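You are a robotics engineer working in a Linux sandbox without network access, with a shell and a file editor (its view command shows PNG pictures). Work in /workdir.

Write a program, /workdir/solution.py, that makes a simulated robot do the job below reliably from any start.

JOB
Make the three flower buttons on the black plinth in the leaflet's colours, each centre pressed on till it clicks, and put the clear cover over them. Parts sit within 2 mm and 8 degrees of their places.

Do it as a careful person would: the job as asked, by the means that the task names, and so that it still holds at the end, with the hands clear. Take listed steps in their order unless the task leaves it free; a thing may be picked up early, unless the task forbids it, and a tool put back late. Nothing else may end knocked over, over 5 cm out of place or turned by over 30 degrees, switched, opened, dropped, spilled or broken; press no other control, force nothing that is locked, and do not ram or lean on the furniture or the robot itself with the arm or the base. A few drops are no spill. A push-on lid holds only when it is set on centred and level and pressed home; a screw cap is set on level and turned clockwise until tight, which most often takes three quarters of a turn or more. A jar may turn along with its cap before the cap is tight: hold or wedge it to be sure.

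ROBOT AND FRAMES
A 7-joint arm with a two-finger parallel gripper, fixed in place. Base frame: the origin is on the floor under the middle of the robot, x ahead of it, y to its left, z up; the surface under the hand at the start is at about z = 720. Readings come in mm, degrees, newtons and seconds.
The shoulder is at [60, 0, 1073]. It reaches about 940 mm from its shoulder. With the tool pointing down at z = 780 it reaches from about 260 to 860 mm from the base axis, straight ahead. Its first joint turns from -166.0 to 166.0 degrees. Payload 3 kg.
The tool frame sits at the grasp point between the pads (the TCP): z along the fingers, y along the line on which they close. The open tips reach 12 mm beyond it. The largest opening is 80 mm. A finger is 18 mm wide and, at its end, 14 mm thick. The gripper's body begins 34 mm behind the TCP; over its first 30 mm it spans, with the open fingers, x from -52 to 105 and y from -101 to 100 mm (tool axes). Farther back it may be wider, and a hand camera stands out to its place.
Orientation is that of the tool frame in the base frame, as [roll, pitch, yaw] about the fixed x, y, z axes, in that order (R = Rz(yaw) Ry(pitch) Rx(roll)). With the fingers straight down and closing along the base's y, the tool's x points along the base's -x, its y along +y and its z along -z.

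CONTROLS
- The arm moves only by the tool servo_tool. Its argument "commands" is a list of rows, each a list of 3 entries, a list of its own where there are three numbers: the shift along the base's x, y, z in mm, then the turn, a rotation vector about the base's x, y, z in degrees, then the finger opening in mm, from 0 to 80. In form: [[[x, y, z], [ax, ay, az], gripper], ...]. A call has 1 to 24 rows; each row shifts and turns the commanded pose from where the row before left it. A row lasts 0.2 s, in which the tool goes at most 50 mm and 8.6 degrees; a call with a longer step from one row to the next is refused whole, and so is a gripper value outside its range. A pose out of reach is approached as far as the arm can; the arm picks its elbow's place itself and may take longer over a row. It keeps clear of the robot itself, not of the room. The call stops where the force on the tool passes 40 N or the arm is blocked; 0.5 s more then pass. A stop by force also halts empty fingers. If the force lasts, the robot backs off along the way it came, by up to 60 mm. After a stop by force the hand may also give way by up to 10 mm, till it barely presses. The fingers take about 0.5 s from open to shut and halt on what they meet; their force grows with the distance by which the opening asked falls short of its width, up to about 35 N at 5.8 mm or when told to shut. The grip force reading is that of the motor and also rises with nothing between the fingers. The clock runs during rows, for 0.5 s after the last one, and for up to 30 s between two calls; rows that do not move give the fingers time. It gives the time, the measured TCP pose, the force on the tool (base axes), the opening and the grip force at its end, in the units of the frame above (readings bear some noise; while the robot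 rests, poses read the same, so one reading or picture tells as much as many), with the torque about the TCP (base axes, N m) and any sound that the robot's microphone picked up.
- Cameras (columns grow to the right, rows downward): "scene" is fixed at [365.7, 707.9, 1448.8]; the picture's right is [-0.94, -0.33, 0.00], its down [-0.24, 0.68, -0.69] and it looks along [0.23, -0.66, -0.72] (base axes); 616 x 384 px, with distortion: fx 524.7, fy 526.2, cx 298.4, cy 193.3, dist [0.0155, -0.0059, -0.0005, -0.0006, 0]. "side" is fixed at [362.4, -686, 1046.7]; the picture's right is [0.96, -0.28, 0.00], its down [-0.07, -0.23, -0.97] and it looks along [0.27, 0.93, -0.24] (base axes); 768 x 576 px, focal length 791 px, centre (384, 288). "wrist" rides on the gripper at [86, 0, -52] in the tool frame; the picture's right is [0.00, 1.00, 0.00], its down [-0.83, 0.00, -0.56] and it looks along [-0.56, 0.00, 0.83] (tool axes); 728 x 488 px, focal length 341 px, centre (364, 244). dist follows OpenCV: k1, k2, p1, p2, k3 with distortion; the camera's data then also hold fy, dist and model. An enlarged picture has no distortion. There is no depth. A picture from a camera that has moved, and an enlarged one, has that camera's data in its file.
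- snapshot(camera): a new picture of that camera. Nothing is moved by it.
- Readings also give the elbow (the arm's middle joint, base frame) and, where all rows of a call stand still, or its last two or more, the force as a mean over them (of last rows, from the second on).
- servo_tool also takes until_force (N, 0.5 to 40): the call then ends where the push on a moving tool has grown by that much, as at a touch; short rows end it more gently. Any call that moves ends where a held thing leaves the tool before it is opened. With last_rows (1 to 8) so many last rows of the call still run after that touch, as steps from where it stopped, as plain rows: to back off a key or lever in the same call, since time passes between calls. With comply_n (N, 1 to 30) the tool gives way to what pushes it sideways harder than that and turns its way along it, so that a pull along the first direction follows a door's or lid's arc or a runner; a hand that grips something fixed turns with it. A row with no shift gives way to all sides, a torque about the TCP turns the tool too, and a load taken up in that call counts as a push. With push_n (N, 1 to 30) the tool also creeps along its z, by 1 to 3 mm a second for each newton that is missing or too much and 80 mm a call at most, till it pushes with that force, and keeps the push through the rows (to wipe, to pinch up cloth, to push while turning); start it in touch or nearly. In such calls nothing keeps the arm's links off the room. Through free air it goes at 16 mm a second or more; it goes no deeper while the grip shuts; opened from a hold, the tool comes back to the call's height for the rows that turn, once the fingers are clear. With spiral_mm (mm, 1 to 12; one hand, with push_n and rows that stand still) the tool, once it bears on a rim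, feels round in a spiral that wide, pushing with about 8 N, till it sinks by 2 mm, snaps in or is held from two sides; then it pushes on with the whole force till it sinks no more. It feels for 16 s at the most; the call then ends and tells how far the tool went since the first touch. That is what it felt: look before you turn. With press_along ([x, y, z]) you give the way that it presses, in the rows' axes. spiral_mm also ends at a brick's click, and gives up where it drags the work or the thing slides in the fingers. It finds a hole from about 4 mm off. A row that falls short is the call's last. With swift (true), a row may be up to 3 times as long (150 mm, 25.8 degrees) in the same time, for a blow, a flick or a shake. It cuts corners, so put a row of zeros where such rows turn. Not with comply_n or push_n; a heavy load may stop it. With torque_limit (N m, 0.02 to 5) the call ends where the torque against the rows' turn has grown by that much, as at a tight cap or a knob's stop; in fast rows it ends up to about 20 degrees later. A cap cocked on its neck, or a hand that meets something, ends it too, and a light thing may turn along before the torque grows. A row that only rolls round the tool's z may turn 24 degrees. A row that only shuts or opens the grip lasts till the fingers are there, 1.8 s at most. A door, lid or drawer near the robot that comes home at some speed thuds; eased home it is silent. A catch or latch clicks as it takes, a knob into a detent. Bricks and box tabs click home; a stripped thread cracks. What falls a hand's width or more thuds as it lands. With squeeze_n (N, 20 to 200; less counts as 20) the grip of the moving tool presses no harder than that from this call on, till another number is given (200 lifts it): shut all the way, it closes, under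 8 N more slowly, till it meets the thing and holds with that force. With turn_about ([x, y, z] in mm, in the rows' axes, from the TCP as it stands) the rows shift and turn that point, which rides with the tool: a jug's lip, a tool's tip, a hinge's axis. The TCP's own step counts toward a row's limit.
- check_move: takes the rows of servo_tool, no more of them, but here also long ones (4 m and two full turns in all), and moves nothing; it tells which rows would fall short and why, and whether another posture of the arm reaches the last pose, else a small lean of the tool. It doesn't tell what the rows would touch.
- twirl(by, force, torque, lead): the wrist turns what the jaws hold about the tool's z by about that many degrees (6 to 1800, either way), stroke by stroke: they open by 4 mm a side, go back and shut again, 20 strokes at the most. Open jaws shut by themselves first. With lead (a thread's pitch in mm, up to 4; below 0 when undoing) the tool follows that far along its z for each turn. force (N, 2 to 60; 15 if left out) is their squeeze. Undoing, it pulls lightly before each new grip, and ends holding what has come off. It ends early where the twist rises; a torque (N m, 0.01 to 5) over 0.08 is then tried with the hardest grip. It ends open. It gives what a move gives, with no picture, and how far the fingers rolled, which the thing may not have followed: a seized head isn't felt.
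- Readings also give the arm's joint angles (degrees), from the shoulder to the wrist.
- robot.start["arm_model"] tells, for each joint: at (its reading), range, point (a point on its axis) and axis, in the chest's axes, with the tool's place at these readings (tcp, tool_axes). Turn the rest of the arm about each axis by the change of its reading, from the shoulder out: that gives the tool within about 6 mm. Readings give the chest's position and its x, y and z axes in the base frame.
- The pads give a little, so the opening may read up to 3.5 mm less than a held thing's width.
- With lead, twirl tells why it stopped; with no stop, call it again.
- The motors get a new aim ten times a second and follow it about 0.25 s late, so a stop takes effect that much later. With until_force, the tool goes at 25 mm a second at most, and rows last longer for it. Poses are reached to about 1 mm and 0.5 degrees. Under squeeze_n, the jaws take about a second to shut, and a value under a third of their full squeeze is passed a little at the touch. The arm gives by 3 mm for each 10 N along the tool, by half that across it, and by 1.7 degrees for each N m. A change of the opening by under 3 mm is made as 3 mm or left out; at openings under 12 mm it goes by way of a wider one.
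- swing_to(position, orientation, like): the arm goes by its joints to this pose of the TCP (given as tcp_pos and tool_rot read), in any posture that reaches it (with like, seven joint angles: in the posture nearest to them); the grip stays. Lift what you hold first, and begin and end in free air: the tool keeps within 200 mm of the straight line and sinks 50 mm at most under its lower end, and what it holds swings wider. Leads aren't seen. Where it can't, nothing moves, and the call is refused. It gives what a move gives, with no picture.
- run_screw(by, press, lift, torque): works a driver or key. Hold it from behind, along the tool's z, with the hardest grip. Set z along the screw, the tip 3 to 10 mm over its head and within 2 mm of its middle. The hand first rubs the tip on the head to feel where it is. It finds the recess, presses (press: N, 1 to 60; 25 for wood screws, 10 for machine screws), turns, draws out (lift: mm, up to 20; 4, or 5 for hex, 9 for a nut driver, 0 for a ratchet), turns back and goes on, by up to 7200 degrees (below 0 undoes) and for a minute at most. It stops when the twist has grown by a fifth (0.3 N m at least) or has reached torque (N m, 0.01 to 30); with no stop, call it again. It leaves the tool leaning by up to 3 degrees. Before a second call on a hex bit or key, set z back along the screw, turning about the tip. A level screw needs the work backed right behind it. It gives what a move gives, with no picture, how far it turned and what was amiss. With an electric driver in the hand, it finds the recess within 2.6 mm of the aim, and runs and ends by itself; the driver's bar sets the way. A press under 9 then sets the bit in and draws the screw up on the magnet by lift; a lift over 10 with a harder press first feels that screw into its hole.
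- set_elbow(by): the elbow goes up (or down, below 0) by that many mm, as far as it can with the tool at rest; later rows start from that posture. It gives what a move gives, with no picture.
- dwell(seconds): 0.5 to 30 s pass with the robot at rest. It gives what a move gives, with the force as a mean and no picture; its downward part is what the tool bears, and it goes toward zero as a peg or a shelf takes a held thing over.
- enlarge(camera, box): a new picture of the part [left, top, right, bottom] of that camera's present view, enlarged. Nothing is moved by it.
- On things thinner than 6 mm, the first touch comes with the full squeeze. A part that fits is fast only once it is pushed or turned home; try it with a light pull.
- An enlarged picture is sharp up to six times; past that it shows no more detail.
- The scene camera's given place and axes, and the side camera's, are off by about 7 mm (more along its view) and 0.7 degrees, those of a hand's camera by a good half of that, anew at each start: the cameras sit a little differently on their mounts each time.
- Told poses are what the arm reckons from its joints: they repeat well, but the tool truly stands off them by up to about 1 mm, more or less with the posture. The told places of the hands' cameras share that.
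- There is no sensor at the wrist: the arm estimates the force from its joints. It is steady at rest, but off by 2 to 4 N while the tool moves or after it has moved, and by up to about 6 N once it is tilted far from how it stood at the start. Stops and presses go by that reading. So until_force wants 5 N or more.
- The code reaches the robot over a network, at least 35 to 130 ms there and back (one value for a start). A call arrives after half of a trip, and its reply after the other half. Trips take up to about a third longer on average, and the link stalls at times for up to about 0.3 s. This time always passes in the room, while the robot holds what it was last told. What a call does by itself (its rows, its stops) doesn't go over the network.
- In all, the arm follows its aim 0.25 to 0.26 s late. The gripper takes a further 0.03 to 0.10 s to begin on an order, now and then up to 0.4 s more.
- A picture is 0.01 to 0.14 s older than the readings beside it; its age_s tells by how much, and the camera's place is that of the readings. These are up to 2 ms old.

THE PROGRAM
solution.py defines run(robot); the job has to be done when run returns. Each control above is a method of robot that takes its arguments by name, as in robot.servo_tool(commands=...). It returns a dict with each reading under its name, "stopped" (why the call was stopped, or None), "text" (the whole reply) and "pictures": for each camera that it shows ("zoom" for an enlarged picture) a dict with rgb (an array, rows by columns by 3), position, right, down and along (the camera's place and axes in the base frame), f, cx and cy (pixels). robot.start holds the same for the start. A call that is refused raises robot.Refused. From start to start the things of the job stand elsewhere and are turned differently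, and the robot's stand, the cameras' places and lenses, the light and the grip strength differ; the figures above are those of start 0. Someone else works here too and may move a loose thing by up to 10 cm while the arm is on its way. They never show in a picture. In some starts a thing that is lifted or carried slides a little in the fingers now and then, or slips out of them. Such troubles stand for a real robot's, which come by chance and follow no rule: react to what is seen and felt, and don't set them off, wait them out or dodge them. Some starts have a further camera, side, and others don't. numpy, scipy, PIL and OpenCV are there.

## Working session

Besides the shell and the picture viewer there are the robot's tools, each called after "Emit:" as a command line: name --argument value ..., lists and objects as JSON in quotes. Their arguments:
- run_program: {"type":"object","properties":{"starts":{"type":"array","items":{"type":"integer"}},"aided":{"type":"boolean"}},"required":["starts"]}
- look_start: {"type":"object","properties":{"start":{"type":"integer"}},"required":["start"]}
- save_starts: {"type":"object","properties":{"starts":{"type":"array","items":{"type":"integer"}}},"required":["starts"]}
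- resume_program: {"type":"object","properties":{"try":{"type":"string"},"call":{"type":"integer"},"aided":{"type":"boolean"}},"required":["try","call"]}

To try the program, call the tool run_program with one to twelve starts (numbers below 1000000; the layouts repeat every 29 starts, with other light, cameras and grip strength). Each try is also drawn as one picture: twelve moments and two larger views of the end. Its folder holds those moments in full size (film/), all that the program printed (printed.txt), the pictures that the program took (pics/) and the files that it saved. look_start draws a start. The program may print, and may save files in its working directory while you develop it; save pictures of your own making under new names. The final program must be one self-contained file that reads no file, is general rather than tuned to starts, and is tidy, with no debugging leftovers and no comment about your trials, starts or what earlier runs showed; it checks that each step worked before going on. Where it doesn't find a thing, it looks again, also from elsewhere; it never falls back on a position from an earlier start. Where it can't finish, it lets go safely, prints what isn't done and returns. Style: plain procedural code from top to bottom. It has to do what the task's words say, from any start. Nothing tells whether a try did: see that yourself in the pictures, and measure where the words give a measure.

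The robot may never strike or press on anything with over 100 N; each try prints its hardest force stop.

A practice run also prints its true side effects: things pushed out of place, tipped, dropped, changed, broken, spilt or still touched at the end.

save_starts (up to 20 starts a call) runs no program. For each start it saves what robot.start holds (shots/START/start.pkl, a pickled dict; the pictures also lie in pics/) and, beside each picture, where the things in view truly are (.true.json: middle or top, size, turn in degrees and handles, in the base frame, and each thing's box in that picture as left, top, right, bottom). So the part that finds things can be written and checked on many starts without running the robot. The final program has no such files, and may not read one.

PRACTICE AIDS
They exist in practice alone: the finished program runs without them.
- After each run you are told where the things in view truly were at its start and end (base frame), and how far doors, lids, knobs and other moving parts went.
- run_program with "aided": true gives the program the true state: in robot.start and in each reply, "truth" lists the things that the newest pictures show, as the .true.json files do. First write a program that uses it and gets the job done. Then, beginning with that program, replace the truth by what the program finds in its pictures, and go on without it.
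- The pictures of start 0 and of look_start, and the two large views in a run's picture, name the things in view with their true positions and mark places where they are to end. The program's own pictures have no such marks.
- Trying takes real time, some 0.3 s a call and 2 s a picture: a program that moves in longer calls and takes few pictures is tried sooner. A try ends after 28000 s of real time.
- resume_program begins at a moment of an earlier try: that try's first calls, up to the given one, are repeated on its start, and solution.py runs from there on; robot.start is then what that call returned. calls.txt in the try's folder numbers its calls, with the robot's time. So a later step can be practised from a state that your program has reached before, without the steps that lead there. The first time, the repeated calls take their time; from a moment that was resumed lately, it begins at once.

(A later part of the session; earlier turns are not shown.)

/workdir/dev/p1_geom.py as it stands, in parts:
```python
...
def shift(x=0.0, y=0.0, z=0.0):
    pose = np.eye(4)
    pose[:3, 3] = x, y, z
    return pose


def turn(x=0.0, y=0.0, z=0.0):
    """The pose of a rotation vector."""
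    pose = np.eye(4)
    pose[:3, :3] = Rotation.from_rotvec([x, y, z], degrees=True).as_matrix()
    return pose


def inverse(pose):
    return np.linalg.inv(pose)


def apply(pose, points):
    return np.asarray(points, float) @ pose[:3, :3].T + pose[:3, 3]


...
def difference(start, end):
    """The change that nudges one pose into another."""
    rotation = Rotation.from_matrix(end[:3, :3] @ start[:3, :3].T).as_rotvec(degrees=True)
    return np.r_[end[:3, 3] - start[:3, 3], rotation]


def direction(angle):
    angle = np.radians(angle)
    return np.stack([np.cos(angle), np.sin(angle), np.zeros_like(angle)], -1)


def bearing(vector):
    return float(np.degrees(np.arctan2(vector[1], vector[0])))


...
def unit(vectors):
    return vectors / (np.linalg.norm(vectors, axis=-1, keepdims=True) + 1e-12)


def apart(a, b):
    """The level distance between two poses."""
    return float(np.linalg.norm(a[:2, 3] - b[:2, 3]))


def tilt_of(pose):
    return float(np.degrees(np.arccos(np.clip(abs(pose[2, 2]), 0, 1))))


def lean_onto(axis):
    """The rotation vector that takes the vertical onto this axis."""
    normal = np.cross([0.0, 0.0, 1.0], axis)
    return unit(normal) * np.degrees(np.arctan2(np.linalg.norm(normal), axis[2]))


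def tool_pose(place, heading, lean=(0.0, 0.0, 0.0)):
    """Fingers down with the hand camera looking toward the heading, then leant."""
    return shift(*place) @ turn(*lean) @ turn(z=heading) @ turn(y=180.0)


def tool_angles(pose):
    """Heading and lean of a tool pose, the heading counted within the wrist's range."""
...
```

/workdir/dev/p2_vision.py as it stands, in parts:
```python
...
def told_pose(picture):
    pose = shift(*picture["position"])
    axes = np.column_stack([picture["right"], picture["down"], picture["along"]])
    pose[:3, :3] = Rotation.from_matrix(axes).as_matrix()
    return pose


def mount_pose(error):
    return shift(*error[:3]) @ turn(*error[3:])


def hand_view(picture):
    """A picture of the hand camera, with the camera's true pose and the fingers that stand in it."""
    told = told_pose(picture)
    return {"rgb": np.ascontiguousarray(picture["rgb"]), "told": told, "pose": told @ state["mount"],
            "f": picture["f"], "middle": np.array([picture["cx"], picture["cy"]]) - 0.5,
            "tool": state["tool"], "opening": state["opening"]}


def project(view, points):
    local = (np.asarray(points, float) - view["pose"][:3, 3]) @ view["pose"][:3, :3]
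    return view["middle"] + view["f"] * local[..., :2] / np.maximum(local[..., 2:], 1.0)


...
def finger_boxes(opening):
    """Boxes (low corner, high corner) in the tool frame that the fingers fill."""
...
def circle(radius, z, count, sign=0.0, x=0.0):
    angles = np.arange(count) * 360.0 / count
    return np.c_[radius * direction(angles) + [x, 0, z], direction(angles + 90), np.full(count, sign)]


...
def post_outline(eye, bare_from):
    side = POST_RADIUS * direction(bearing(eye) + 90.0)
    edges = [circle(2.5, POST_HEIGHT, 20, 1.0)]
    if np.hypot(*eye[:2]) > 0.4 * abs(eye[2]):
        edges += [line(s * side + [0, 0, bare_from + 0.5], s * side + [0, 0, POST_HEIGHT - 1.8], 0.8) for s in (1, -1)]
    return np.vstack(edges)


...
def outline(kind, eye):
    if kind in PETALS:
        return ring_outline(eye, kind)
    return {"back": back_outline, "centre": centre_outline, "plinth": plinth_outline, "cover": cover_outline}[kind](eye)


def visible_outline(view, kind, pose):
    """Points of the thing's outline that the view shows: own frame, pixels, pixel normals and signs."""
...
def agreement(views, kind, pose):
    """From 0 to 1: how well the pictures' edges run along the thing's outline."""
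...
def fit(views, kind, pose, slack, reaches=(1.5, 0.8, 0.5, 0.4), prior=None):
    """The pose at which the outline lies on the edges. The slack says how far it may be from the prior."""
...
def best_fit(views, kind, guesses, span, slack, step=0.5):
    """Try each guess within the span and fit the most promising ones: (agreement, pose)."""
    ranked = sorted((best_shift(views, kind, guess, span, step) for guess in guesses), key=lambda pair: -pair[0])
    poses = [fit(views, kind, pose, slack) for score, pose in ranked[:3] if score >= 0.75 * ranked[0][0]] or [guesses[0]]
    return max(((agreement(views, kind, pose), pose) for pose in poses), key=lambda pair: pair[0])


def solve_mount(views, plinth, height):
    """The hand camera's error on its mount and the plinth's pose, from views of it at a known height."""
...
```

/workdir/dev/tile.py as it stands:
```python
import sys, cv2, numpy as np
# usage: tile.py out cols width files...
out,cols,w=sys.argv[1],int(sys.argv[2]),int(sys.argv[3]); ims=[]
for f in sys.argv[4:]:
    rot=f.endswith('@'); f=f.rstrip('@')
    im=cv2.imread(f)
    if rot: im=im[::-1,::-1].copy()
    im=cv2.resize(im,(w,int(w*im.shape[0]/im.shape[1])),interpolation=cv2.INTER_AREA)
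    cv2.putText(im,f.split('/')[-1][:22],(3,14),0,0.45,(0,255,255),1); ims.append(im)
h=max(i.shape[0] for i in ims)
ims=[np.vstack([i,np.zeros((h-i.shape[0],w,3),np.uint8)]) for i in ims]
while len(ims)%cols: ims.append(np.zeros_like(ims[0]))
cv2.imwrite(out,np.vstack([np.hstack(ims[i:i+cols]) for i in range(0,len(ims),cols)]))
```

View /workdir/dev/m.png

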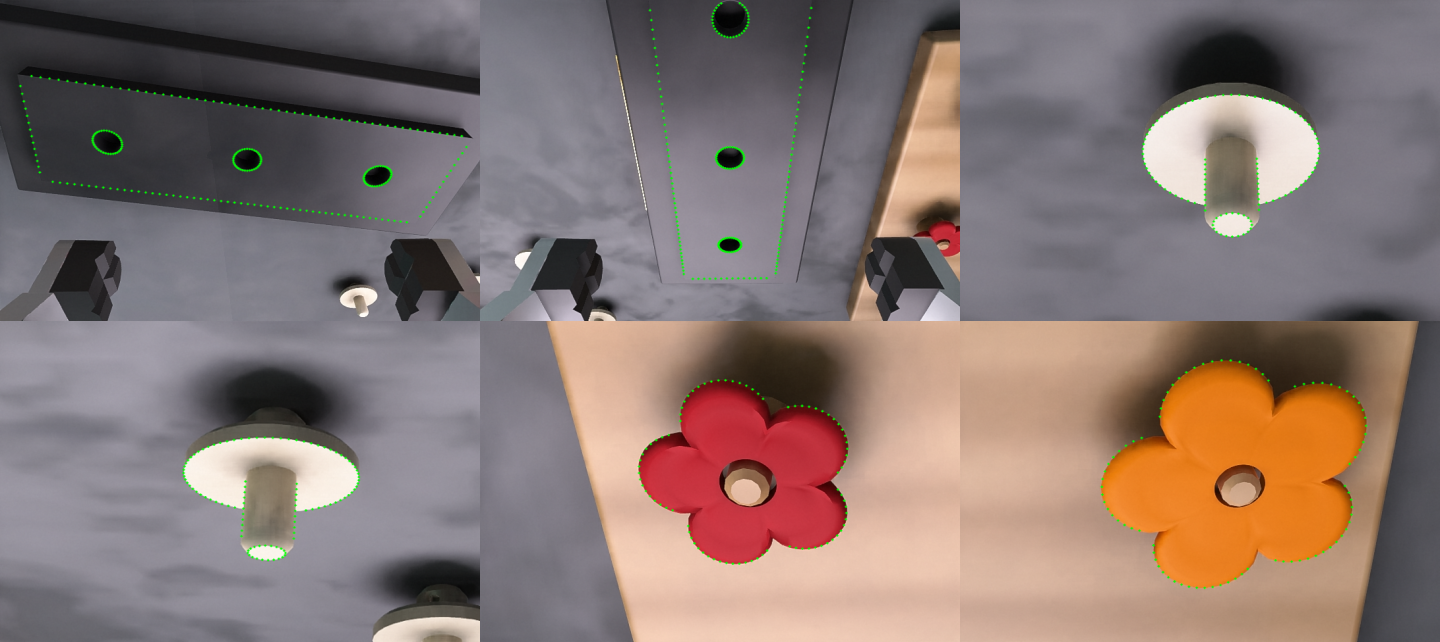

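```bash
cd /workdir
python3 - <<'E'
s=open('/workdir/dev/p2_vision.py').read()
s=s.replace('''    return {"back": back_outline, "centre": centre_outline, "plinth": plinth_outline, "cover": cover_outline}[kind](eye)''','''    if kind == "post":
        return post_outline(eye, 6.0)
    return {"back": back_outline, "centre": centre_outline, "plinth": plinth_outline, "cover": cover_outline}[kind](eye)''')
open('/workdir/dev/p2_vision.py','w').write(s)
E
cat > dev/p3_motion.py <<'E'
# ---------------------------------------------------------------- what the hand must keep clear of

def box_points(low, high, spacing):
    """Points on the faces of a box."""
    axes = [np.linspace(a, b, int(np.ceil((b - a) / spacing)) + 1) for a, b in zip(low, high)]
    points = np.stack(np.meshgrid(*axes), -1).reshape(-1, 3)
    return points[(np.isclose(points, low) | np.isclose(points, high)).any(1)]


def finger_points(opening):
    return np.vstack([box_points(low, high, 4.0) for low, high in finger_boxes(opening)])


BODY_POINTS = np.vstack([
    box_points((-22, -102, -60), (22, 102, -34), 12.0), box_points((-32, -110, -105), (32, 104, -60), 20.0),
    box_points((-53, -22, -102), (-32, 22, -56), 15.0), box_points((-62, -62, -240), (62, 62, -105), 30.0),
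    apply(shift(94, 0, -64) @ turn(y=-34.0), box_points((-15, -15, -15), (15, 15, 15), 10.0))])

# Per kind its solids: half length and half width (no width where it is round), bottom and top.
SOLIDS = {"back": [(DISC_RADIUS, 0, -BACK_FOOT, 0), (POST_RADIUS, 0, 0, POST_HEIGHT)], "centre": [(7.5, 0, 0, 10)],
          "large": [(21, 0, -1.5, 1.5)], "small": [(15, 0, -1.5, 1.5)], "cover": [(COVER[0], COVER[1], -COVER[2], 0)],
          "plinth": [(BASE[0], BASE[1], -PLINTH_TOP, -STEP[2]), (STEP[0], STEP[1], -STEP[2], 0)]}


def distance_to(points, kind, pose):
    """The least distance of the points from a thing, below 0 inside it."""
    local = apply(inverse(pose), points)
    least = np.inf
    for half_x, half_y, bottom, top in SOLIDS[kind]:
        level = abs(local[:, :2]) - [half_x, half_y] if half_y else np.hypot(*local[:, :2].T)[:, None] - half_x
        beyond = np.c_[level, abs(local[:, 2] - (top + bottom) / 2) - (top - bottom) / 2]
        least = min(least, (np.linalg.norm(np.maximum(beyond, 0), axis=1) + np.minimum(beyond.max(1), 0)).min())
    return least


def leaflet_gap(points):
    """The least distance of the points from the leaflet's plane, which is taken to go on sideways."""
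    return apply(inverse(state["leaflet"]), points)[:, 2].min() if "leaflet" in state else np.inf


def clearance(tool, opening, skip=()):
    """The hand's least distance from the leaflet and the known things, and its body's from the table."""
    body = apply(tool, BODY_POINTS)
    points = np.vstack([body, apply(tool, finger_points(opening))])
    least = min(leaflet_gap(points) - 3.0, body[:, 2].min() - TABLE - 3.0)
    points = points[points[:, 2] < TABLE + 80.0]
    for thing in state["things"]:
        if len(points) and not any(thing is other for other in skip) and apart(tool, thing["pose"]) < 260.0:
            least = min(least, distance_to(points, thing["kind"], thing["pose"]))
    return least


def spare_reach(tool):
    """By how much the arm could stretch farther in this pose."""
    flange = tool[:3, 3] - 207.0 * tool[:3, 2] - SHOULDER
    along = flange @ tool[:3, 2]
    return 719.0 - np.hypot(along, np.sqrt(flange @ flange - along ** 2) - 88.0)


def awkwardness(tool):
    """A cost for wrist headings far from the natural one; infinite out of reach."""
    heading = tool_angles(tool)[0] - bearing(tool[:3, 3])
    if not -92.0 <= heading <= 190.0 or spare_reach(tool) < 4.0:
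        return np.inf
    return abs(heading) / 90.0 + max(12.0 - spare_reach(tool), 0.0) / 4.0


# ---------------------------------------------------------------- moving

def note(reply):
    """Keep the readings of a reply."""
    tool = shift(*reply["tcp_pos"])
    tool[:3, :3] = Rotation.from_euler("xyz", reply["tool_rot"], degrees=True).as_matrix()
    state.update(tool=tool, opening=reply["opening"], force=np.array(reply["ft_force"], float))
    state["clicks"] += reply["text"].lower().count("click")
    return reply


def servo(changes, **options):
    """Send rows of (shift, turn); stop at the first call that is stopped."""
    rows = [[[float(v) for v in change[:3]], [float(v) for v in change[3:]], float(state["grip"])] for change in changes]
    for first in range(0, len(rows), 24):
        reply = note(state["robot"].servo_tool(commands=rows[first:first + 24], **options))
        if reply["stopped"]:
            break
    return reply


def poses_between(start, end, step):
    (heading, lean), (last_heading, last_lean) = tool_angles(start), tool_angles(end)
    way = end[:3, 3] - start[:3, 3]
    angle = np.hypot(last_heading - heading, np.linalg.norm(last_lean - lean))
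    count = int(np.ceil(max(np.linalg.norm(way) / step, angle / 7.5, 1.0)))
    return [tool_pose(start[:3, 3] + t * way, heading + t * (last_heading - heading), lean + t * (last_lean - lean))
            for t in np.arange(1, count + 1) / count]


def move(*targets, step=35.0, rest=1, **options):
    """Go in straight lines through the targets."""
    poses = [state["tool"]]
    for target in targets:
        poses += poses_between(poses[-1], target, step)
    return servo([difference(a, b) for a, b in zip(poses, poses[1:])] + [np.zeros(6)] * rest, **options)


def settle(target, within=0.3):
    """Land on the target. The arm skips tiny steps, so each correction rides on a small bob."""
    bob = np.array([0, 0, 2.5, 0, 0, 0])
    for attempt in range(8):
        miss = difference(state["tool"], target)
        if np.hypot(*miss[:2]) < within + 0.03 * attempt and abs(miss[2]) < 0.7 and np.linalg.norm(miss[3:]) < 0.6:
            return
        servo([bob + miss, -bob])


def set_grip(opening):
    state["grip"] = float(np.clip(opening, 0.0, 80.0))
    return servo([np.zeros(6)] * 3)


def at_height(pose, z):
    return shift(z=z - pose[2, 3]) @ pose


def travel(target, opening=None, hanging=0.0):
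    """Rise over the things, go across, keeping off the leaflet, and come down on the target."""
    here = state["tool"]
    lowest = min(apply(pose, np.vstack([BODY_POINTS, [0, 0, TIP + hanging]]))[:, 2].min() - pose[2, 3] for pose in (here, target))
    height = max(TABLE + 62.0 - lowest, min(here[2, 3], target[2, 3]))
    start, end = (at_height(pose, max(pose[2, 3], height)) for pose in (here, target))
    across = [end]
    if "leaflet" in state:
        away = unit(state["leaflet"][:3, 2] * [1, 1, 0])
        gap = min(leaflet_gap(apply(pose, BODY_POINTS)) for pose in poses_between(start, end, 20.0))
        if gap < min(12.0, *(leaflet_gap(apply(pose, BODY_POINTS)) - 1.0 for pose in (start, end))):
            across = [shift(*away * (25.0 - gap)) @ pose for pose in (start, end)] + [end]
    if start[2, 3] > here[2, 3] + 3.0:
        move(start, step=20.0, rest=0)
    if opening is not None:
        state["grip"] = opening
    return move(*across, target, rest=2)


def look(points, margin=6.0):
    """An enlarged hand-camera picture of these points, or None if they lie outside its view."""
    lens = state["lens"]
    pixels = project({**lens, "pose": state["tool"] @ state["camera"] @ state["mount"]}, points)
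    distance = np.linalg.norm(np.mean(points, 0) - apply(state["tool"], state["camera"][:3, 3]))
    size = np.array(lens["size"], float)
    low, high = pixels.min(0) - margin * lens["f"] / distance, pixels.max(0) + margin * lens["f"] / distance
    low, high = np.clip(low, 0, size), np.clip(high, 0, size)
    if (high - low < 6).any():
        return None
    half = size / 2 * np.clip(((high - low) / size).max(), 1 / 6, 1.0)
    middle = np.clip((low + high) / 2, half, size - half)
    box = [int(round(v)) for v in (*(middle - half), *(middle + half))]
    return hand_view(state["robot"].enlarge(camera="wrist", box=box)["pictures"]["zoom"])


def look_at(kind, pose, margin=6.0):
    """The views (one or none) of a thing from where the hand stands."""
    corners = [box_points((-x, -(y or x), bottom), (x, y or x, top), 1000.0) for x, y, bottom, top in SOLIDS[kind][-1 if kind == "plinth" else 0:]]
    view = look(apply(pose, np.vstack(corners)), margin)
    return [view] if view else []


def viewpoint(point, height, ahead, heading=None):
    """A free pose in reach with the TCP that high over the point and up to that far beyond it."""
    heading = bearing(point) if heading is None else heading
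    pose = tool_pose(point + [0, 0, height] + ahead * direction(heading), heading)
    for _ in range(40):
        if spare_reach(pose) > 15.0 and leaflet_gap(apply(pose, BODY_POINTS)) > 20.0:
            break
        pose = shift(*-6.0 * direction(bearing(point))) @ pose
    return pose


E
cat > dev/p5_job.py <<'E'
# ---------------------------------------------------------------- picking up

# Per kind: the width between the pads, the opening to come in with, and the fingertips' level in its frame.
GRIPS = {"back": (7.0, 17.0, 1.3), "large": (39.7, 50.0, -3.5), "small": (28.3, 38.0, -2.6),
         "centre": (15.0, 22.0, 1.3), "cover": (57.0, 70.0, -13.0)}
TIP_CORNERS = np.array([(x, y, z) for y in (-1, 1) for x, z in ((-9, 7), (-5, TIP), (5, TIP), (9, 7))], float)
RESTING = (3.0, 3.0, 0.4, 0.3, 0.3, 10.0)
IN_HAND = (1.5, 1.5, 1.0, 4.0, 4.0, 4.0)


def grasp_pose(thing, heading, lean):
    """The tool with its pads about the thing's axis and its lowest fingertip at the proper level."""
    kind, pose = thing["kind"], thing["pose"]
    width, _, level = GRIPS[kind]
    tool = tool_pose((0, 0, 0), heading, lean)
    local = np.eye(4)
    local[:3, :3] = pose[:3, :3].T @ tool[:3, :3]
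    local = shift(*-apply(local, [0, 0, 8.0])) @ local
    lowest = apply(local, TIP_CORNERS * [1, width / 2, 1])[:, 2].min()
    tool = pose @ shift(z=level - lowest) @ local
    if kind in PETALS:
        offset, radius = PETALS[kind]
        side = np.sign(np.cos(np.radians(5 * (bearing(inverse(pose)[:3, :3] @ tool[:3, 1])))))
        tool = tool @ shift(y=side * (offset + radius - width / 2))
    return tool


def grasp_headings(thing):
    yaw = bearing(thing["pose"][:3, 0])
    if thing["kind"] in PETALS:
        return yaw + 18.0 + 36.0 * np.arange(10)
    return yaw + np.array([0.0, 180.0]) if thing["kind"] == "cover" else bearing(thing["pose"][:3, 3]) + np.arange(-90.0, 181.0, 15.0)


def plan_grasp(thing):
    """The best heading and lean to take the thing with, or None."""
    kind, pose = thing["kind"], thing["pose"]
    opening = GRIPS[kind][1]
    outward = -direction(bearing(pose[:3, 3]) + 90.0)
    own = lean_onto(pose[:3, 2]) if tilt_of(pose) > 10.0 else np.zeros(3)
    leans = [own * share for share in (1.0, 0.75, 0.5)] if own.any() else [outward * tilt for tilt in (0, 5, 10, 15, 20, 25, 30, 35)]
    options = []
    for lean in leans:
        for heading in grasp_headings(thing):
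            tool = grasp_pose(thing, heading, lean)
            cost = awkwardness(tool)
            if np.isfinite(cost):
                askew = np.degrees(np.arcsin(abs(tool[:3, :2].T @ pose[:3, 2])))
                cost += askew[0] / 5.0 + askew[1] / 2.0
                options.append((cost, heading, lean, tool))
    best = (np.inf, None)
    for cost, heading, lean, tool in sorted(options, key=lambda option: option[0]):
        if cost < best[0]:
            gap = min(clearance(tool @ shift(z=-back), opening, [thing]) for back in (0.0, 12.0, 30.0))
            cost += 2.0 * max(5.0 - gap, 0.0) + 50.0 * (gap < 0.5) + clutter_cost(tool, opening)
            best = min(best, (cost, (heading, lean)), key=lambda pair: pair[0])
    return best[1]


def guesses_for(kind, pose):
    """The ways in which a thing at about this pose may lie."""
    x, y = pose[:2, 3]
    if kind in PETALS:
        return [shift(x, y, pose[2, 3]) @ turn(z=yaw) for yaw in range(0, 72, 6)]
    if kind == "cover":
        return [pose @ turn(z=yaw) for yaw in range(-4, 5)]
    if kind == "centre":
        return [shift(x, y, TABLE)]
    tipped = [shift(x, y, TABLE + 9.0) @ turn(z=way) @ turn(y=TIPPED) for way in range(0, 360, 20)]
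    return [shift(x, y, TABLE + BACK_FOOT)] + tipped


def slack_for(thing):
    return (3.0, 3.0, 1.0, 8.0, 8.0, 8.0) if tilt_of(thing["pose"]) > 10.0 else RESTING


def inspect(thing):
    """Look at the thing from above and fit it there: the views, or None if it is not in its place."""
    kind = thing["kind"]
    travel(viewpoint(thing["pose"][:3, 3], 130.0 if kind == "cover" else 85.0, 50.0), 80.0)
    views = look_at(kind, thing["pose"], 14.0)
    score, pose = best_fit(views, kind, guesses_for(kind, thing["pose"]), 8.0, RESTING)
    pose = fit(views, kind, pose, slack_for({"pose": pose}))
    if agreement(views, kind, pose) < 0.35:
        return None
    thing["pose"] = pose
    note_clutter(thing)
    return views


def see_held(thing, held):
    """Look at the thing in the fingers: its pose in the tool frame, or None if it is not seen there."""
    kind = thing["kind"]
    pose = state["tool"] @ held
    views = look_at(kind, pose)
    pose = fit(views, kind, pose, IN_HAND, (3.0, 1.5, 0.8, 0.5, 0.4))
    return inverse(state["tool"]) @ pose if agreement(views, kind, pose) > 0.3 else None


def holding(kind):
    return GRIPS[kind][0] - 5.5 < state["opening"] < GRIPS[kind][0] + 3.5


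def pick(thing):
    """Take the thing up: its pose in the tool frame, or None."""
    kind = thing["kind"]
    views = inspect(thing)
    plan = plan_grasp(thing) if views else None
    if plan is None:
        return None
    travel(grasp_pose(thing, *plan) @ shift(z=-32.0), GRIPS[kind][1])
    close_views = look_at(kind, thing["pose"])
    pose = fit(views + close_views, kind, thing["pose"], slack_for(thing))
    if agreement(close_views, kind, pose) < 0.3:
        return None
    thing["pose"] = pose
    tool = grasp_pose(thing, *plan)
    if move(tool @ shift(z=-2.5), step=5.0, rest=0, until_force=7.0)["stopped"]:
        move(tool @ shift(z=-32.0))
        return None
    move(tool)
    settle(tool)
    set_grip(0.0)
    held = inverse(state["tool"]) @ pose
    if not holding(kind):
        set_grip(GRIPS[kind][1])
        move(tool @ shift(z=-32.0))
        return None
    move(shift(z=10.0) @ tool, step=5.0, rest=0)
    move(shift(z=45.0) @ tool, step=15.0)
    return see_held(thing, held) if holding(kind) else None


# ---------------------------------------------------------------- setting down

# Per kind: its origin's height over the plinth when seated, and how far over that it first meets its guide.
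SEATED = {"back": (2.0, 7.0), "large": (3.5, 11.0), "small": (6.5, 8.0), "centre": (8.0, 5.0), "cover": (28.0, 6.0)}


def seat_poses(kind, seat):
    """All poses in which the part is rightly seated."""
    plinth = state["plinth"]["pose"]
    pose = plinth @ shift(SEATS[seat], 0, SEATED[kind][0])
    if kind in ("large", "small", "centre"):
        pose[:2, 3] = state["stacks"][seat][0]["pose"][:2, 3]
    yaws = {"large": np.arange(0, 360, 72), "small": np.arange(36, 360, 72), "cover": (0, 180)}.get(kind, np.arange(0, 360, 10))
    return [pose @ turn(z=yaw) for yaw in yaws]


def release_opening(kind):
    return GRIPS[kind][0] + 7.0


def plan_seat(thing, held, seat):
    """Which of the seat's poses suits the hand best."""
    kind, costs = thing["kind"], []
    for goal in seat_poses(kind, seat):
        tool = goal @ inverse(held)
        cost = awkwardness(tool)
        if np.isfinite(cost):
            gap = clearance(tool, release_opening(kind), [thing, state["plinth"]] + state["stacks"][seat])
            cost += 2.0 * max(5.0 - gap, 0.0)
        costs.append(cost)
    return int(np.argmin(costs))


def see_post(seat):
    back = state["stacks"][seat][0]
    view = look(apply(back["pose"], [[0, 0, 8.0]]), 12.0)
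    pose = fit([view], "post", back["pose"], (1.0, 1.0, 0.05, 0.1, 0.1, 0.1), (1.0, 0.6, 0.4))
    return agreement([view], "post", pose), pose


def place(thing, held, seat):
    kind = thing["kind"]
    choice = plan_seat(thing, held, seat)
    entry = SEATED[kind][1]
    hanging = 25.0 if kind == "cover" else 10.0
    goal = seat_poses(kind, seat)[choice]
    travel(shift(z=entry + (30.0 if kind == "cover" else 20.0)) @ goal @ inverse(held), hanging=hanging)
    held = see_held(thing, held)
    if held is None:
        return False
    if kind in ("back", "cover"):
        views = look_at("plinth", state["plinth"]["pose"])
        pose = fit(views, "plinth", state["plinth"]["pose"], (1.0, 1.0, 0.05, 0.02, 0.02, 0.5))
        agreement(views, "plinth", pose)
    else:
        see_post(seat)
    tool = goal @ inverse(held)
    lowest_tip = apply(tool, TIP_CORNERS * [1, GRIPS[kind][0] / 2, 1])[:, 2].min()
    floor = state["plinth"]["pose"][2, 3] + {"back": 2.0, "large": 0.0, "small": 5.0, "centre": 8.0, "cover": -6.0}[kind]
    tool = shift(z=max(floor + 0.7 - lowest_tip, 0.0)) @ tool
    above = at_height(tool, (goal @ inverse(held))[2, 3] + entry + 2.5)
    move(above, step=10.0)
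    settle(above, 0.25)
    move(tool, step=2.5, rest=0, until_force=6.0)
    if kind == "centre":
        clicks = state["clicks"]
        for _ in range(6):
            servo([np.array([0, 0, -2.0, 0, 0, 0])])
            if state["clicks"] > clicks or state["force"][2] > 30.0:
                break
        servo([np.array([0, 0, state["force"][2] / 3.3, 0, 0, 0])])
    set_grip(release_opening(kind))
    move(shift(z=32.0) @ state["tool"], step=10.0)
    views = look_at(kind, goal)
    thing["pose"] = fit(views, kind, goal, (1.0, 1.0, 0.3, 1.0, 1.0, 5.0))
    agreement(views, kind, thing["pose"])
    if kind != "cover":
        state["stacks"][seat].append(thing)
    return True


# ---------------------------------------------------------------- the job

def calibrate():
    """Touch the plinth for its height, then look at it from several sides to learn how the camera sits."""
    plinth = state["plinth"]["pose"]
    middle = plinth[:3, 3]
    facing = bearing(middle)
    views = []
    for turned, height, ahead, aside in ((0, 115, 45, 55), (0, 115, 45, -55), (-75, 60, 0, 0), (0, 60, 0, 0), (80, 60, 0, 0), (150, 110, 0, 0)):
        point = middle + aside * direction(facing + 90.0)
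        travel(viewpoint(point, height, ahead, facing + turned), 80.0)
        views += look_at("plinth", plinth, 10.0)
    spot = tool_pose(apply(plinth, [27.5, 0, TIP + 14.0]), facing)
    travel(spot, 0.0)
    move(shift(z=-22.0) @ spot, step=2.0, rest=0, until_force=6.0)
    height = state["tool"][2, 3] - TIP
    move(spot)
    error, state["plinth"]["pose"], spread = solve_mount(views, plinth, height)
    state["mount"] = mount_pose(error)


def run(robot):
    wrist = robot.start["pictures"]["wrist"]
    state.clear()
    state.update(robot=robot, clicks=0, grip=80.0, mount=np.eye(4), stacks=[[], [], []], things=[])
    note(robot.start)
    state["camera"] = inverse(state["tool"]) @ told_pose(wrist)
    state["lens"] = {"f": wrist["f"], "middle": np.array([wrist["cx"], wrist["cy"]]), "size": wrist["rgb"].shape[1::-1]}
    survey()
    calibrate()
    steps = [("back", None, seat) for seat in range(3)]
    steps += [("large", colour, seat) for seat, colour in enumerate(("orange", "pink", "green"))]
    steps += [("small", colour, seat) for seat, colour in enumerate(("white", "yellow", "red"))]
    steps += [("centre", None, seat) for seat in range(3)] + [("cover", None, 1)]
    for kind, colour, seat in steps:
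        thing = next_thing(kind, colour)
        held = pick(thing)
        if held is None or not place(thing, held, seat):
            print("failed", kind, colour, seat)
            return
    travel(shift(z=100.0) @ state["tool"], 80.0)
E
cat > dev/debug.py <<'E'


# ======== development logging
import time as _time
np.set_printoptions(precision=2, suppress=True, linewidth=200)
_log = {"calls": 0, "ims": [], "t": 0}
def _show(p): return '%s yaw %.1f tilt %.1f' % (p[:3, 3], bearing(p[:3, 0]), tilt_of(p))
def _say(*a): print('[%d %.0fs]' % (_log["calls"], _log["t"]), *a, flush=True)
class _Spy:
    def __init__(s, r): s._r = r; s.start = r.start; s.Refused = r.Refused
    def __getattr__(s, n):
        def f(**k):
            out = getattr(s._r, n)(**k); _log["calls"] += 1; _log["t"] = out.get("t", _log["t"])
            if out.get("truth"): _log.setdefault("truths", []).append(out["truth"])
            if n == "servo_tool":
                lines = [l for l in out["text"].split("\n") if l.split(":")[0] not in ("t","tcp_pos","tool_rot","ft_force","moment","opening","finger_force","joint angles","elbow","chest position","chest axes") and not l.startswith("joints allow")]
                _say('   servo', len(k["commands"]), {a: b for a, b in k.items() if a != "commands"} or '', 'g%.0f' % k["commands"][-1][2], out["tcp_pos"], out["tool_rot"], 'F', out["ft_force"], 'o', out["opening"], *lines)
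            return out
        return f
def _wrap(name, after):
    inner = globals()[name]
    def f(*a, **k):
        out = inner(*a, **k); after(out, *a, **k); return out
    globals()[name] = f
def _agreed(out, views, kind, pose):
    import sys
    who = sys._getframe(2).f_code.co_name
    if who in ("<genexpr>", "<listcomp>", "best_fit") or not views: return
    _say('agree', who, kind, '%.2f' % out, _show(pose), '| tool', _show(inverse(state["tool"]) @ pose), 'pic', views[-1].get("n"))
    im = views[-1]["rgb"].copy()
    for u in visible_outline(views[-1], kind, pose)[1]: cv2.circle(im, tuple(np.round(u * 16).astype(int).tolist()), 26, (0, 255, 0), -1, cv2.LINE_AA, 4)
    im = cv2.resize(im, (364, 244), interpolation=cv2.INTER_AREA)
    cv2.putText(im, '%d %s %s %.2f' % (_log["calls"], who, kind, out), (3, 14), 0, 0.45, (255, 255, 0), 1)
    cv2.imwrite('fit_%04d_%d_%s_%s.jpg' % (_log["calls"], len(_log["ims"]), who, kind), im[:, :, ::-1]); _log["ims"].append(0)
def _viewed(out, picture):
    out["n"] = _log["calls"]
    _log.setdefault("views", {})[_log["calls"]] = {k: out[k] for k in ("told", "pose", "f", "middle", "tool", "opening")}
_wrap("agreement", _agreed)
_wrap("hand_view", _viewed)
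_wrap("solve_mount", lambda out, v, p, h: _say('mount', out[0], _show(out[1]), 'spread %.2f' % out[2]))
_wrap("plan_grasp", lambda out, t: _say('plan', t["kind"], _show(t["pose"]), out, out and 'gap %.1f reach %.1f' % (clearance(grasp_pose(t, *out[:2]), GRIPS[t["kind"]][1], [t]), spare_reach(grasp_pose(t, *out[:2])))))
_wrap("pick", lambda out, t: _say('PICK', t["kind"], t.get("colour"), None if out is None else _show(out)))
_wrap("place", lambda out, t, h, s: _say('PLACE', t["kind"], t.get("colour"), s, out, 'in plinth', _show(inverse(state["plinth"]["pose"]) @ t["pose"])))
_run = run
def run(robot):
    import pickle
    try: _run(_Spy(robot))
    finally:
        pickle.dump({"views": _log.get("views"), "truths": _log.get("truths"), "mount": state.get("mount"), "leaflet": state.get("leaflet"),
                     "things": [{k: v for k, v in t.items() if k in ("kind", "colour", "pose")} for t in state["things"]]}, open("log.pkl", "wb"))
E
cat > dev/aided.py <<'E'
def clutter_cost(tool, opening): return 0.0
def note_clutter(thing): pass
def survey():
    robot = state["robot"]
    scene = robot.start["pictures"]["scene"]
    aim = scene["position"] + scene["along"] * (TABLE - scene["position"][2]) / scene["along"][2]
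    b = bearing(aim)
    truth = list(robot.start["truth"])
    for turned, radius, z in ((-22, 470, 990), (0, 470, 990), (24, 470, 990), (20, 690, 960), (0, 690, 960), (-20, 690, 960)):
        travel(tool_pose(radius * direction(b + turned) + [0, 0, z], b + turned), 80.0)
        out = robot.snapshot(camera="wrist"); hand_view(out["pictures"]["wrist"]); truth += out["truth"]
    seen = set()
    for t in truth:
        key = (t["name"], tuple(t["centre"]))
        if key in seen: continue
        seen.add(key); x, y, z = t["centre"]; n = t["name"].split()
        P = lambda z: shift(x, y, z) @ turn(z=t["yaw"])
        if "plinth" in n: state["plinth"] = {"kind": "plinth", "pose": P(747.0)}; state["things"].append(state["plinth"])
        elif "back" in n: state["things"].append({"kind": "back", "colour": None, "pose": P(729.0)})
        elif "centre" in n: state["things"].append({"kind": "centre", "colour": None, "pose": P(720.0)})
        elif "cover" in n: state["things"].append({"kind": "cover", "colour": None, "pose": P(754.0)})
        elif "petal" in n: state["things"].append({"kind": n[0], "colour": n[1], "pose": P(742.5)})
        elif n == ["leaflet"]:
            print(t)
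            if "leaflet" not in state or np.linalg.norm(aim[:2] - [x, y]) < np.linalg.norm(aim[:2] - state["leaflet"][:2, 3]):
                state["leaflet"] = P(z) @ turn(x=65.0) @ shift(z=3.0)
    print([t["kind"] for t in state["things"]], state.get("leaflet"))
def next_thing(kind, colour):
    used = [t for s in state["stacks"] for t in s]
    return min((t for t in state["things"] if t["kind"] == kind and t["colour"] == colour and not any(t is u for u in used)), key=lambda t: np.hypot(*t["pose"][:2, 3]))


E
cat > dev/build.sh <<'E'
#!/bin/bash
cd /workdir/dev
case $1 in
 aided) cat p1_*.py p2_*.py p3_*.py aided.py p5_*.py debug.py > ../solution.py;;
 debug) cat p[1-5]_*.py debug.py > ../solution.py;;
 final) cat p[1-5]_*.py > ../solution.py;;
esac
[ -n "$2" ] && cat $2 >> ../solution.py
python3 -m py_compile ../solution.py && wc -l ../solution.py
E
chmod +x dev/build.sh; dev/build.sh aided
```

```text
935 ../solution.py
```

Emit:
run_program --starts '[0]' --aided true

```text
start 0: the program ran to its end; ended at 382 s after 349 calls; force stops 0; side effects: none; picture: runs/009_start0/film.png
truly, at the start (base frame, mm): sample plinth middle [544.0, 162.0, 733.0], turned 0.0 degrees; button back middle [706.0, 70.0, 730.0], turned -160.0 degrees; large orange petal ring middle [598.0, 338.0, 742.0], turned -87.0 degrees; small white petal ring middle [678.0, 273.0, 742.0], turned -56.0 degrees; button back middle [639.0, 46.0, 730.0], turned 107.0 degrees; large pink petal ring middle [674.0, 342.0, 742.0], turned -70.0 degrees; small yellow petal ring middle [528.0, 265.0, 742.0], turned -39.0 degrees; button back middle [745.0, -133.0, 730.0], turned -66.0 degrees; large green petal ring middle [524.0, 334.0, 742.0], turned -53.0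 degrees; small red petal ring middle [603.0, 269.0, 742.0], turned -22.0 degrees; clear cover middle [774.0, 109.0, 737.0], turned -86.0 degrees; button centre middle [782.0, -63.0, 725.0], turned -152.0 degrees; button centre middle [671.0, -112.0, 725.0], turned -86.0 degrees; button centre middle [825.0, -109.0, 725.0], turned -112.0 degrees; parts rail middle [665.0, -45.0, 729.0], turned 0.0 degrees; green sieve middle [580.0, -207.0, 734.0], turned -81.0 degrees
truly, at the end (base frame, mm): sample plinth middle [544.0, 162.0, 733.0], turned 0.0 degrees; button back middle [544.0, 162.0, 751.0], turned -150.0 degrees; large orange petal ring middle [490.0, 161.0, 751.0], turned -70.0 degrees; small white petal ring middle [489.0, 162.0, 754.0], turned -106.0 degrees; button back middle [489.0, 162.0, 751.0], turned 127.0 degrees; large pink petal ring middle [545.0, 162.0, 751.0], turned -72.0 degrees; small yellow petal ring middle [545.0, 162.0, 754.0], turned -36.0 degrees; button back middle [599.0, 163.0, 751.0], turned -44.0 degrees; large green petal ring middle [600.0, 161.0, 751.0], turned -70.0 degrees; small red petal ring middle [600.0, 162.0, 754.0], turned -34.0 degrees; clear cover middle [774.0, 109.0, 737.0], turned -86.0 degrees; button centre middle [544.0, 162.0, 761.0], turned -133.0 degrees; button centre middle [489.0, 162.0, 761.0], turned -54.0 degrees; button centre middle [599.0, 163.0, 761.0], turned -90.0 degrees; leaflet middle [928.0, 129.0, 853.0], turned -88.0 degrees; parts rail middle [665.0, -45.0, 729.0], turned 0.0 degrees
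-178.9, -2.3, -166.6] F [-2.2, -2.0, -0.8] o 14.1
[332 362s]    servo 2  g0 [598.0, 162.6, 773.4] [-178.9, -2.3, -166.6] F [-2.3, -1.7, -0.1] o 14.1
[333 364s]    servo 3 {'until_force': 6.0} g0 [598.4, 162.7, 769.7] [-178.9, -2.2, -166.6] F [-2.5, -1.7, 2.7] o 14.1
[334 364s]    servo 1  g0 [598.2, 162.7, 768.5] [-178.9, -2.3, -166.5] F [-4.3, -1.6, 7.3] o 14.1 heard: snap
[335 365s]    servo 1  g0 [598.6, 162.8, 768.5] [-178.9, -2.2, -166.6] F [-4.4, -1.9, 9.3] o 14.1
[336 366s]    servo 1  g0 [599.0, 162.7, 768.5] [-179.5, -1.8, -166.5] F [-4.7, -2.1, 13.6] o 14.1
[337 367s]    servo 1  g0 [599.2, 162.8, 768.4] [-179.5, -1.8, -166.5] F [-6.4, -2.9, 18.1] o 14.1
[338 367s]    servo 1  g0 [599.4, 162.9, 768.4] [-179.5, -1.8, -166.5] F [-8.7, -3.6, 23.1] o 14.1
[339 368s]    servo 1  g0 [599.6, 162.8, 768.3] [-179.5, -1.8, -166.5] F [-10.3, -4.0, 27.4] o 14.1
[340 369s]    servo 1  g0 [599.3, 162.7, 768.5] [-179.5, -1.9, -166.5] F [-3.1, -1.9, 9.8] o 14.1
[341 371s]    servo 3  g22 [598.9, 162.9, 768.8] [-179.5, -1.9, -166.5] F [-2.1, -1.6, 0.4] o 22.1 mean force: [-2.18, -1.49, 0.63]
[342 372s]    servo 5  g22 [597.9, 162.9, 796.5] [-179.5, -1.9, -166.5] F [-1.6, -0.2, -0.9] o 22.1
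[343 372s] agree place centre 0.66 [597.98 162.54 754.94] yaw 20.8 tilt 0.2 | tool [-1.37 -0.01 41.54] yaw 172.7 tilt 1.9 pic 343
[343 372s] PLACE centre None 2 True in plinth [55.19  0.22  8.  ] yaw 20.5 tilt 0.0
[344 375s]    servo 11  g80 [824.0, 115.3, 883.9] [-179.9, -0.4, -171.9] F [-0.3, -0.5, 0.4] o 80.0 mean force: [0.15, -0.46, 0.54]
[345 375s] agree inspect cover 0.73 [773.17 108.83 752.37] yaw -85.5 tilt 0.2 | tool [ 50.32   0.98 131.88] yaw -86.4 tilt 0.6 pic 345
[345 375s] plan cover [773.17 108.83 752.37] yaw -85.5 tilt 0.2 (np.float64(94.49208703450627), array([ 0., -0., -0.])) gap 9.8 reach 75.3
[346 379s]    servo 15  g70 [772.8, 109.5, 783.1] [-179.9, 0.2, -85.7] F [-1.4, -1.0, -0.8] o 69.9 mean force: [-1.35, -0.95, -0.85]
[347 379s] agree pick cover 0.63 [773.28 108.83 752.22] yaw -85.5 tilt 0.1 | tool [ 0.81 -0.37 30.88] yaw -0.2 tilt 0.2 pic 347
[348 381s]    servo 6 {'until_force': 7.0} g70 [773.6, 108.8, 760.0] [-179.9, 0.2, -85.8] F [-1.2, -0.9, -0.6] o 69.9 stopped in row 6: the force on the tool changed by as much as was asked; the commanded pose now lies on the row's line, as far along as the tool got
[349 382s]    servo 2  g70 [773.3, 108.5, 783.4] [-179.8, -0.2, -85.3] F [-0.4, -1.2, 0.0] o 69.9
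[349 382s] PICK cover None None
failed cover None 1
```

```bash
cd /workdir; R=runs/009_start0; ls $R | head -5; grep -v "  servo" $R/printed.txt | sed 's/np.float64//; s/array//; s/  */ /g' | cut -c1-170 | awk 'NR<=18 || (NR>=34 && NR<=42) || (NR>=61 && NR<=69) || (NR>=88 && NR<=96)'; grep -c "servo 2  g" $R/printed.txt; grep -E "heard|stopped" $R/printed.txt | cut -c1-200
```

```text
calls.txt
film
film.png
fit_0030_0_inspect_back.jpg
fit_0032_1_pick_back.jpg
{'name': 'leaflet', 'centre': [925.0, 129.0, 853.0], 'size': [420.0, 193.0, 265.0], 'yaw': -89.0, 'tilt': 0, 'foot_top_z': [720.0, 985.0]}
['plinth', 'back', 'large', 'small', 'back', 'large', 'small', 'back', 'large', 'small', 'cover', 'centre', 'centre', 'centre'] [[ 0.02 0.42 -0.91 922.28]
 [ -1. 0.01 -0.02 128.95]
 [ 0. 0.91 0.42 854.27]
 [ 0. 0. 0. 1. ]]
[27 42s] mount [-3.11 0.82 0.66 0.21 -0.31 0.32] [542.77 162.05 747.1 ] yaw 0.3 tilt 0.2 spread 0.25
[30 47s] agree inspect back 0.94 [638.37 45.78 729.04] yaw -0.7 tilt 0.0 | tool [51.25 -0.18 85.68] yaw -175.1 tilt 0.2 pic 30
[30 47s] plan back [638.37 45.78 729.04] yaw -0.7 tilt 0.0 ((4.10177514911883), ([ 0., -0., -0.])) gap 29.5 reach 211.5
[32 49s] agree pick back 0.99 [638.32 45.9 729.15] yaw 1.6 tilt 0.0 | tool [ 0.34 0.78 45.05] yaw -177.9 tilt 0.2 pic 32
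[39 57s] agree see_held back 0.99 [638.41 45.54 774.74] yaw 1.2 tilt 0.9 | tool [-0.2 -0.08 12.76] yaw -177.4 tilt 0.8 pic 39
[39 57s] PICK back None [-0.2 -0.08 12.76] yaw -177.4 tilt 0.8
[42 60s] agree see_held back 0.99 [487.7 162.3 776.73] yaw 20.5 tilt 0.7 | tool [-0.26 -0.06 12.67] yaw -177.4 tilt 1.1 pic 42
[43 60s] agree place plinth 0.86 [542.84 162.03 747.1 ] yaw 0.3 tilt 0.2 | tool [-51.19 -22.19 41.57] yaw -157.2 tilt 0.6 pic 43
[55 74s] agree place back 0.98 [488.56 162.83 749.51] yaw 16.1 tilt 0.3 | tool [-2.13 0.57 44.56] yaw -173.3 tilt 1.4 pic 55
[55 74s] PLACE back None 0 True in plinth [-54.21 1.06 2.25] yaw 15.8 tilt 0.4
[57 77s] agree inspect back 0.90 [705.16 69.76 729.14] yaw 1.6 tilt 0.0 | tool [51.14 0.41 84.55] yaw -175.5 tilt 0.1 pic 57
[57 77s] plan back [705.16 69.76 729.14] yaw 1.6 tilt 0.0 ((5.649566432915896), ([ 0., -0., -0.])) gap 29.6 reach 144.6
[59 78s] agree pick back 0.99 [705.08 69.96 729.39] yaw 0.9 tilt 0.0 | tool [-0.51 -0.48 45.61] yaw -175.7 tilt 0.1 pic 59
[99 123s] agree inspect large 0.99 [597.67 339.15 742.1 ] yaw 57.2 tilt 0.1 | tool [49.49 1.15 85.3 ] yaw 152.2 tilt 0.2 pic 99
[99 123s] plan large [597.67 339.15 742.1 ] yaw 57.2 tilt 0.1 ((399.15074946360505), ([ 0., -0., -0.])) gap 21.7 reach 159.4
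[101 124s] agree pick large 0.99 [597.63 339.17 742.52] yaw 57.2 tilt 0.1 | tool [ 0.48 -0.66 40.79] yaw 161.9 tilt 0.3 pic 101
[108 132s] agree see_held large 0.99 [597.91 340.27 787.58] yaw 57.3 tilt 0.3 | tool [-1.18 -1.02 8.23] yaw 162.2 tilt 0.5 pic 108
[108 132s] PICK large orange [-1.18 -1.02 8.23] yaw 162.2 tilt 0.5
[111 135s] agree see_held large 0.99 [488.55 163.41 781.74] yaw 72.4 tilt 0.5 | tool [-1.15 -0.75 8.46] yaw 161.9 tilt 0.4 pic 111
[112 135s] agree see_post post 0.93 [488.36 163.31 749.51] yaw 16.1 tilt 0.3 | tool [-0.95 -0.76 40.69] yaw -141.8 tilt 0.4 pic 112
[119 143s] agree place large 0.99 [488.77 162.48 750.9 ] yaw 72.6 tilt 0.8 | tool [-1.6 -1.05 40.7 ] yaw 161.7 tilt 0.8 pic 119
[119 143s] PLACE large orange 0 True in plinth [-54.01 0.71 3.64] yaw 72.3 tilt 0.8
[171 198s] agree inspect small 0.98 [676.08 273.25 742.52] yaw 16.2 tilt 0.0 | tool [52.27 1.09 85.08] yaw -174.5 tilt 0.1 pic 171
[171 198s] plan small [676.08 273.25 742.52] yaw 16.2 tilt 0.0 ((34.1540313252696), ([ 0., -0., -0.])) gap 31.9 reach 121.9
[173 200s] agree pick small 0.97 [676.03 273.25 742.81] yaw 16.1 tilt 0.1 | tool [-0.02 1.52 41.38] yaw -161.6 tilt 0.2 pic 173
[183 210s] agree see_held small 0.88 [675.85 273.71 787.42] yaw 15.5 tilt 1.1 | tool [-0.57 1.12 9.47] yaw -161.6 tilt 1.3 pic 183
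[183 210s] PICK small white [-0.57 1.12 9.47] yaw -161.6 tilt 1.3
[186 214s] agree see_held small 0.86 [489.2 161.94 781.53] yaw -35.0 tilt 0.8 | tool [-0.54 0.43 9.56] yaw -161.8 tilt 1.6 pic 186
[187 214s] agree see_post post 0.19 [488.82 162.5 749.51] yaw 16.1 tilt 0.3 | tool [-0.35 1.36 41.57] yaw 147.1 tilt 1.4 pic 187
[193 220s] agree place small 0.96 [488.55 161.64 753.97] yaw -34.6 tilt 0.7 | tool [-1.42 -0.03 42.93] yaw -162.7 tilt 1.8 pic 193
[193 220s] PLACE small white 0 True in plinth [-54.25 -0.12 6.72] yaw -34.9 tilt 0.9
[245 273s] agree inspect centre 0.53 [ 668.07 -110.74 719.98] yaw 0.1 tilt 0.0 | tool [53.2 0.93 85.22] yaw 170.6 tilt 0.1 pic 245
[245 273s] plan centre [ 668.07 -110.74 719.98] yaw 0.1 tilt 0.0 ((-9.411667263017927), ([-0., -0., -0.])) gap 44.3 reach 172.6
[247 274s] agree pick centre 0.43 [ 668.03 -110.89 719.92] yaw -0.1 tilt 0.0 | tool [-0.45 -0.2 45.38] yaw 170.8 tilt 0.1 pic 247
[254 282s] agree see_held centre 0.55 [ 668.85 -111.26 765.06] yaw 0.3 tilt 2.9 | tool [-1.11 0.13 12.53] yaw 170.4 tilt 2.6 pic 254
[254 282s] PICK centre None [-1.11 0.13 12.53] yaw 170.4 tilt 2.6
[257 286s] agree see_held centre 0.79 [487.81 162.63 780.34] yaw 30.3 tilt 1.6 | tool [-1.02 0.12 12.42] yaw 170.4 tilt 2.4 pic 257
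[258 286s] agree see_post post 0.70 [488.99 162.68 749.51] yaw 16.1 tilt 0.3 | tool [-0.85 -0.2 43.26] yaw -175.4 tilt 2.2 pic 258
[272 299s] agree place centre 0.76 [489.15 162.53 755.34] yaw 30.5 tilt 0.4 | tool [-0.95 0.14 44.61] yaw 170.2 tilt 2.3 pic 272
[272 299s] PLACE centre None 0 True in plinth [-53.65 0.78 8.08] yaw 30.2 tilt 0.1
90
[26 41s]    servo 11 {'until_force': 6.0} g0 [571.6, 161.7, 759.1] [-180.0, -0.2, -163.3] F [-1.9, -0.3, 1.8] o 0.0 stopped in row 9: the force on the tool changed by as much as was asked; the command
[74 94s]    servo 4 {'until_force': 6.0} g0 [542.1, 162.0, 763.4] [-179.3, -0.3, -164.8] F [-2.1, -0.9, 0.8] o 5.7 stopped in row 4: the force on the tool changed by as much as was asked; the commande
[94 117s]    servo 4 {'until_force': 6.0} g0 [597.8, 162.7, 764.0] [179.9, -0.6, -168.7] F [-0.8, -0.3, -0.3] o 5.7 stopped in row 4: the force on the tool changed by as much as was asked; the command
[262 291s]    servo 3 {'until_force': 6.0} g0 [487.3, 162.7, 774.3] [-178.6, 1.4, -159.3] F [-1.1, -0.7, 0.9] o 13.7 stopped in row 2: the force on the tool changed by as much as was asked; the comman
[266 294s]    servo 1  g0 [486.9, 162.0, 769.3] [-178.6, 1.4, -159.3] F [-5.1, -3.7, 11.9] o 13.7 heard: snap
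[296 326s]    servo 4 {'until_force': 6.0} g0 [544.4, 162.2, 771.6] [-179.5, -1.6, -165.0] F [-1.8, -0.7, 2.0] o 13.7 stopped in row 4: the force on the tool changed by as much as was asked; the comma
[298 327s]    servo 1  g0 [544.4, 162.4, 770.5] [-179.5, -1.6, -164.9] F [-4.2, -1.3, 8.1] o 13.7 heard: snap
[334 364s]    servo 1  g0 [598.2, 162.7, 768.5] [-178.9, -2.3, -166.5] F [-4.3, -1.6, 7.3] o 14.1 heard: snap
[348 381s]    servo 6 {'until_force': 7.0} g70 [773.6, 108.8, 760.0] [-179.9, 0.2, -85.8] F [-1.2, -0.9, -0.6] o 69.9 stopped in row 6: the force on the tool changed by as much as was asked; the comma
```

```bash
cd /workdir; R=runs/009_start0; ls $R/fit_* | wc -l; python3 dev/tile.py dev/m.png 5 340 $(ls $R/fit_* | awk 'NR<=6 || (NR>=19 && NR<=24) || (NR>=37 && NR<=42) || (NR>=55 && NR<=60) || NR>=74')
```

```text
74
```

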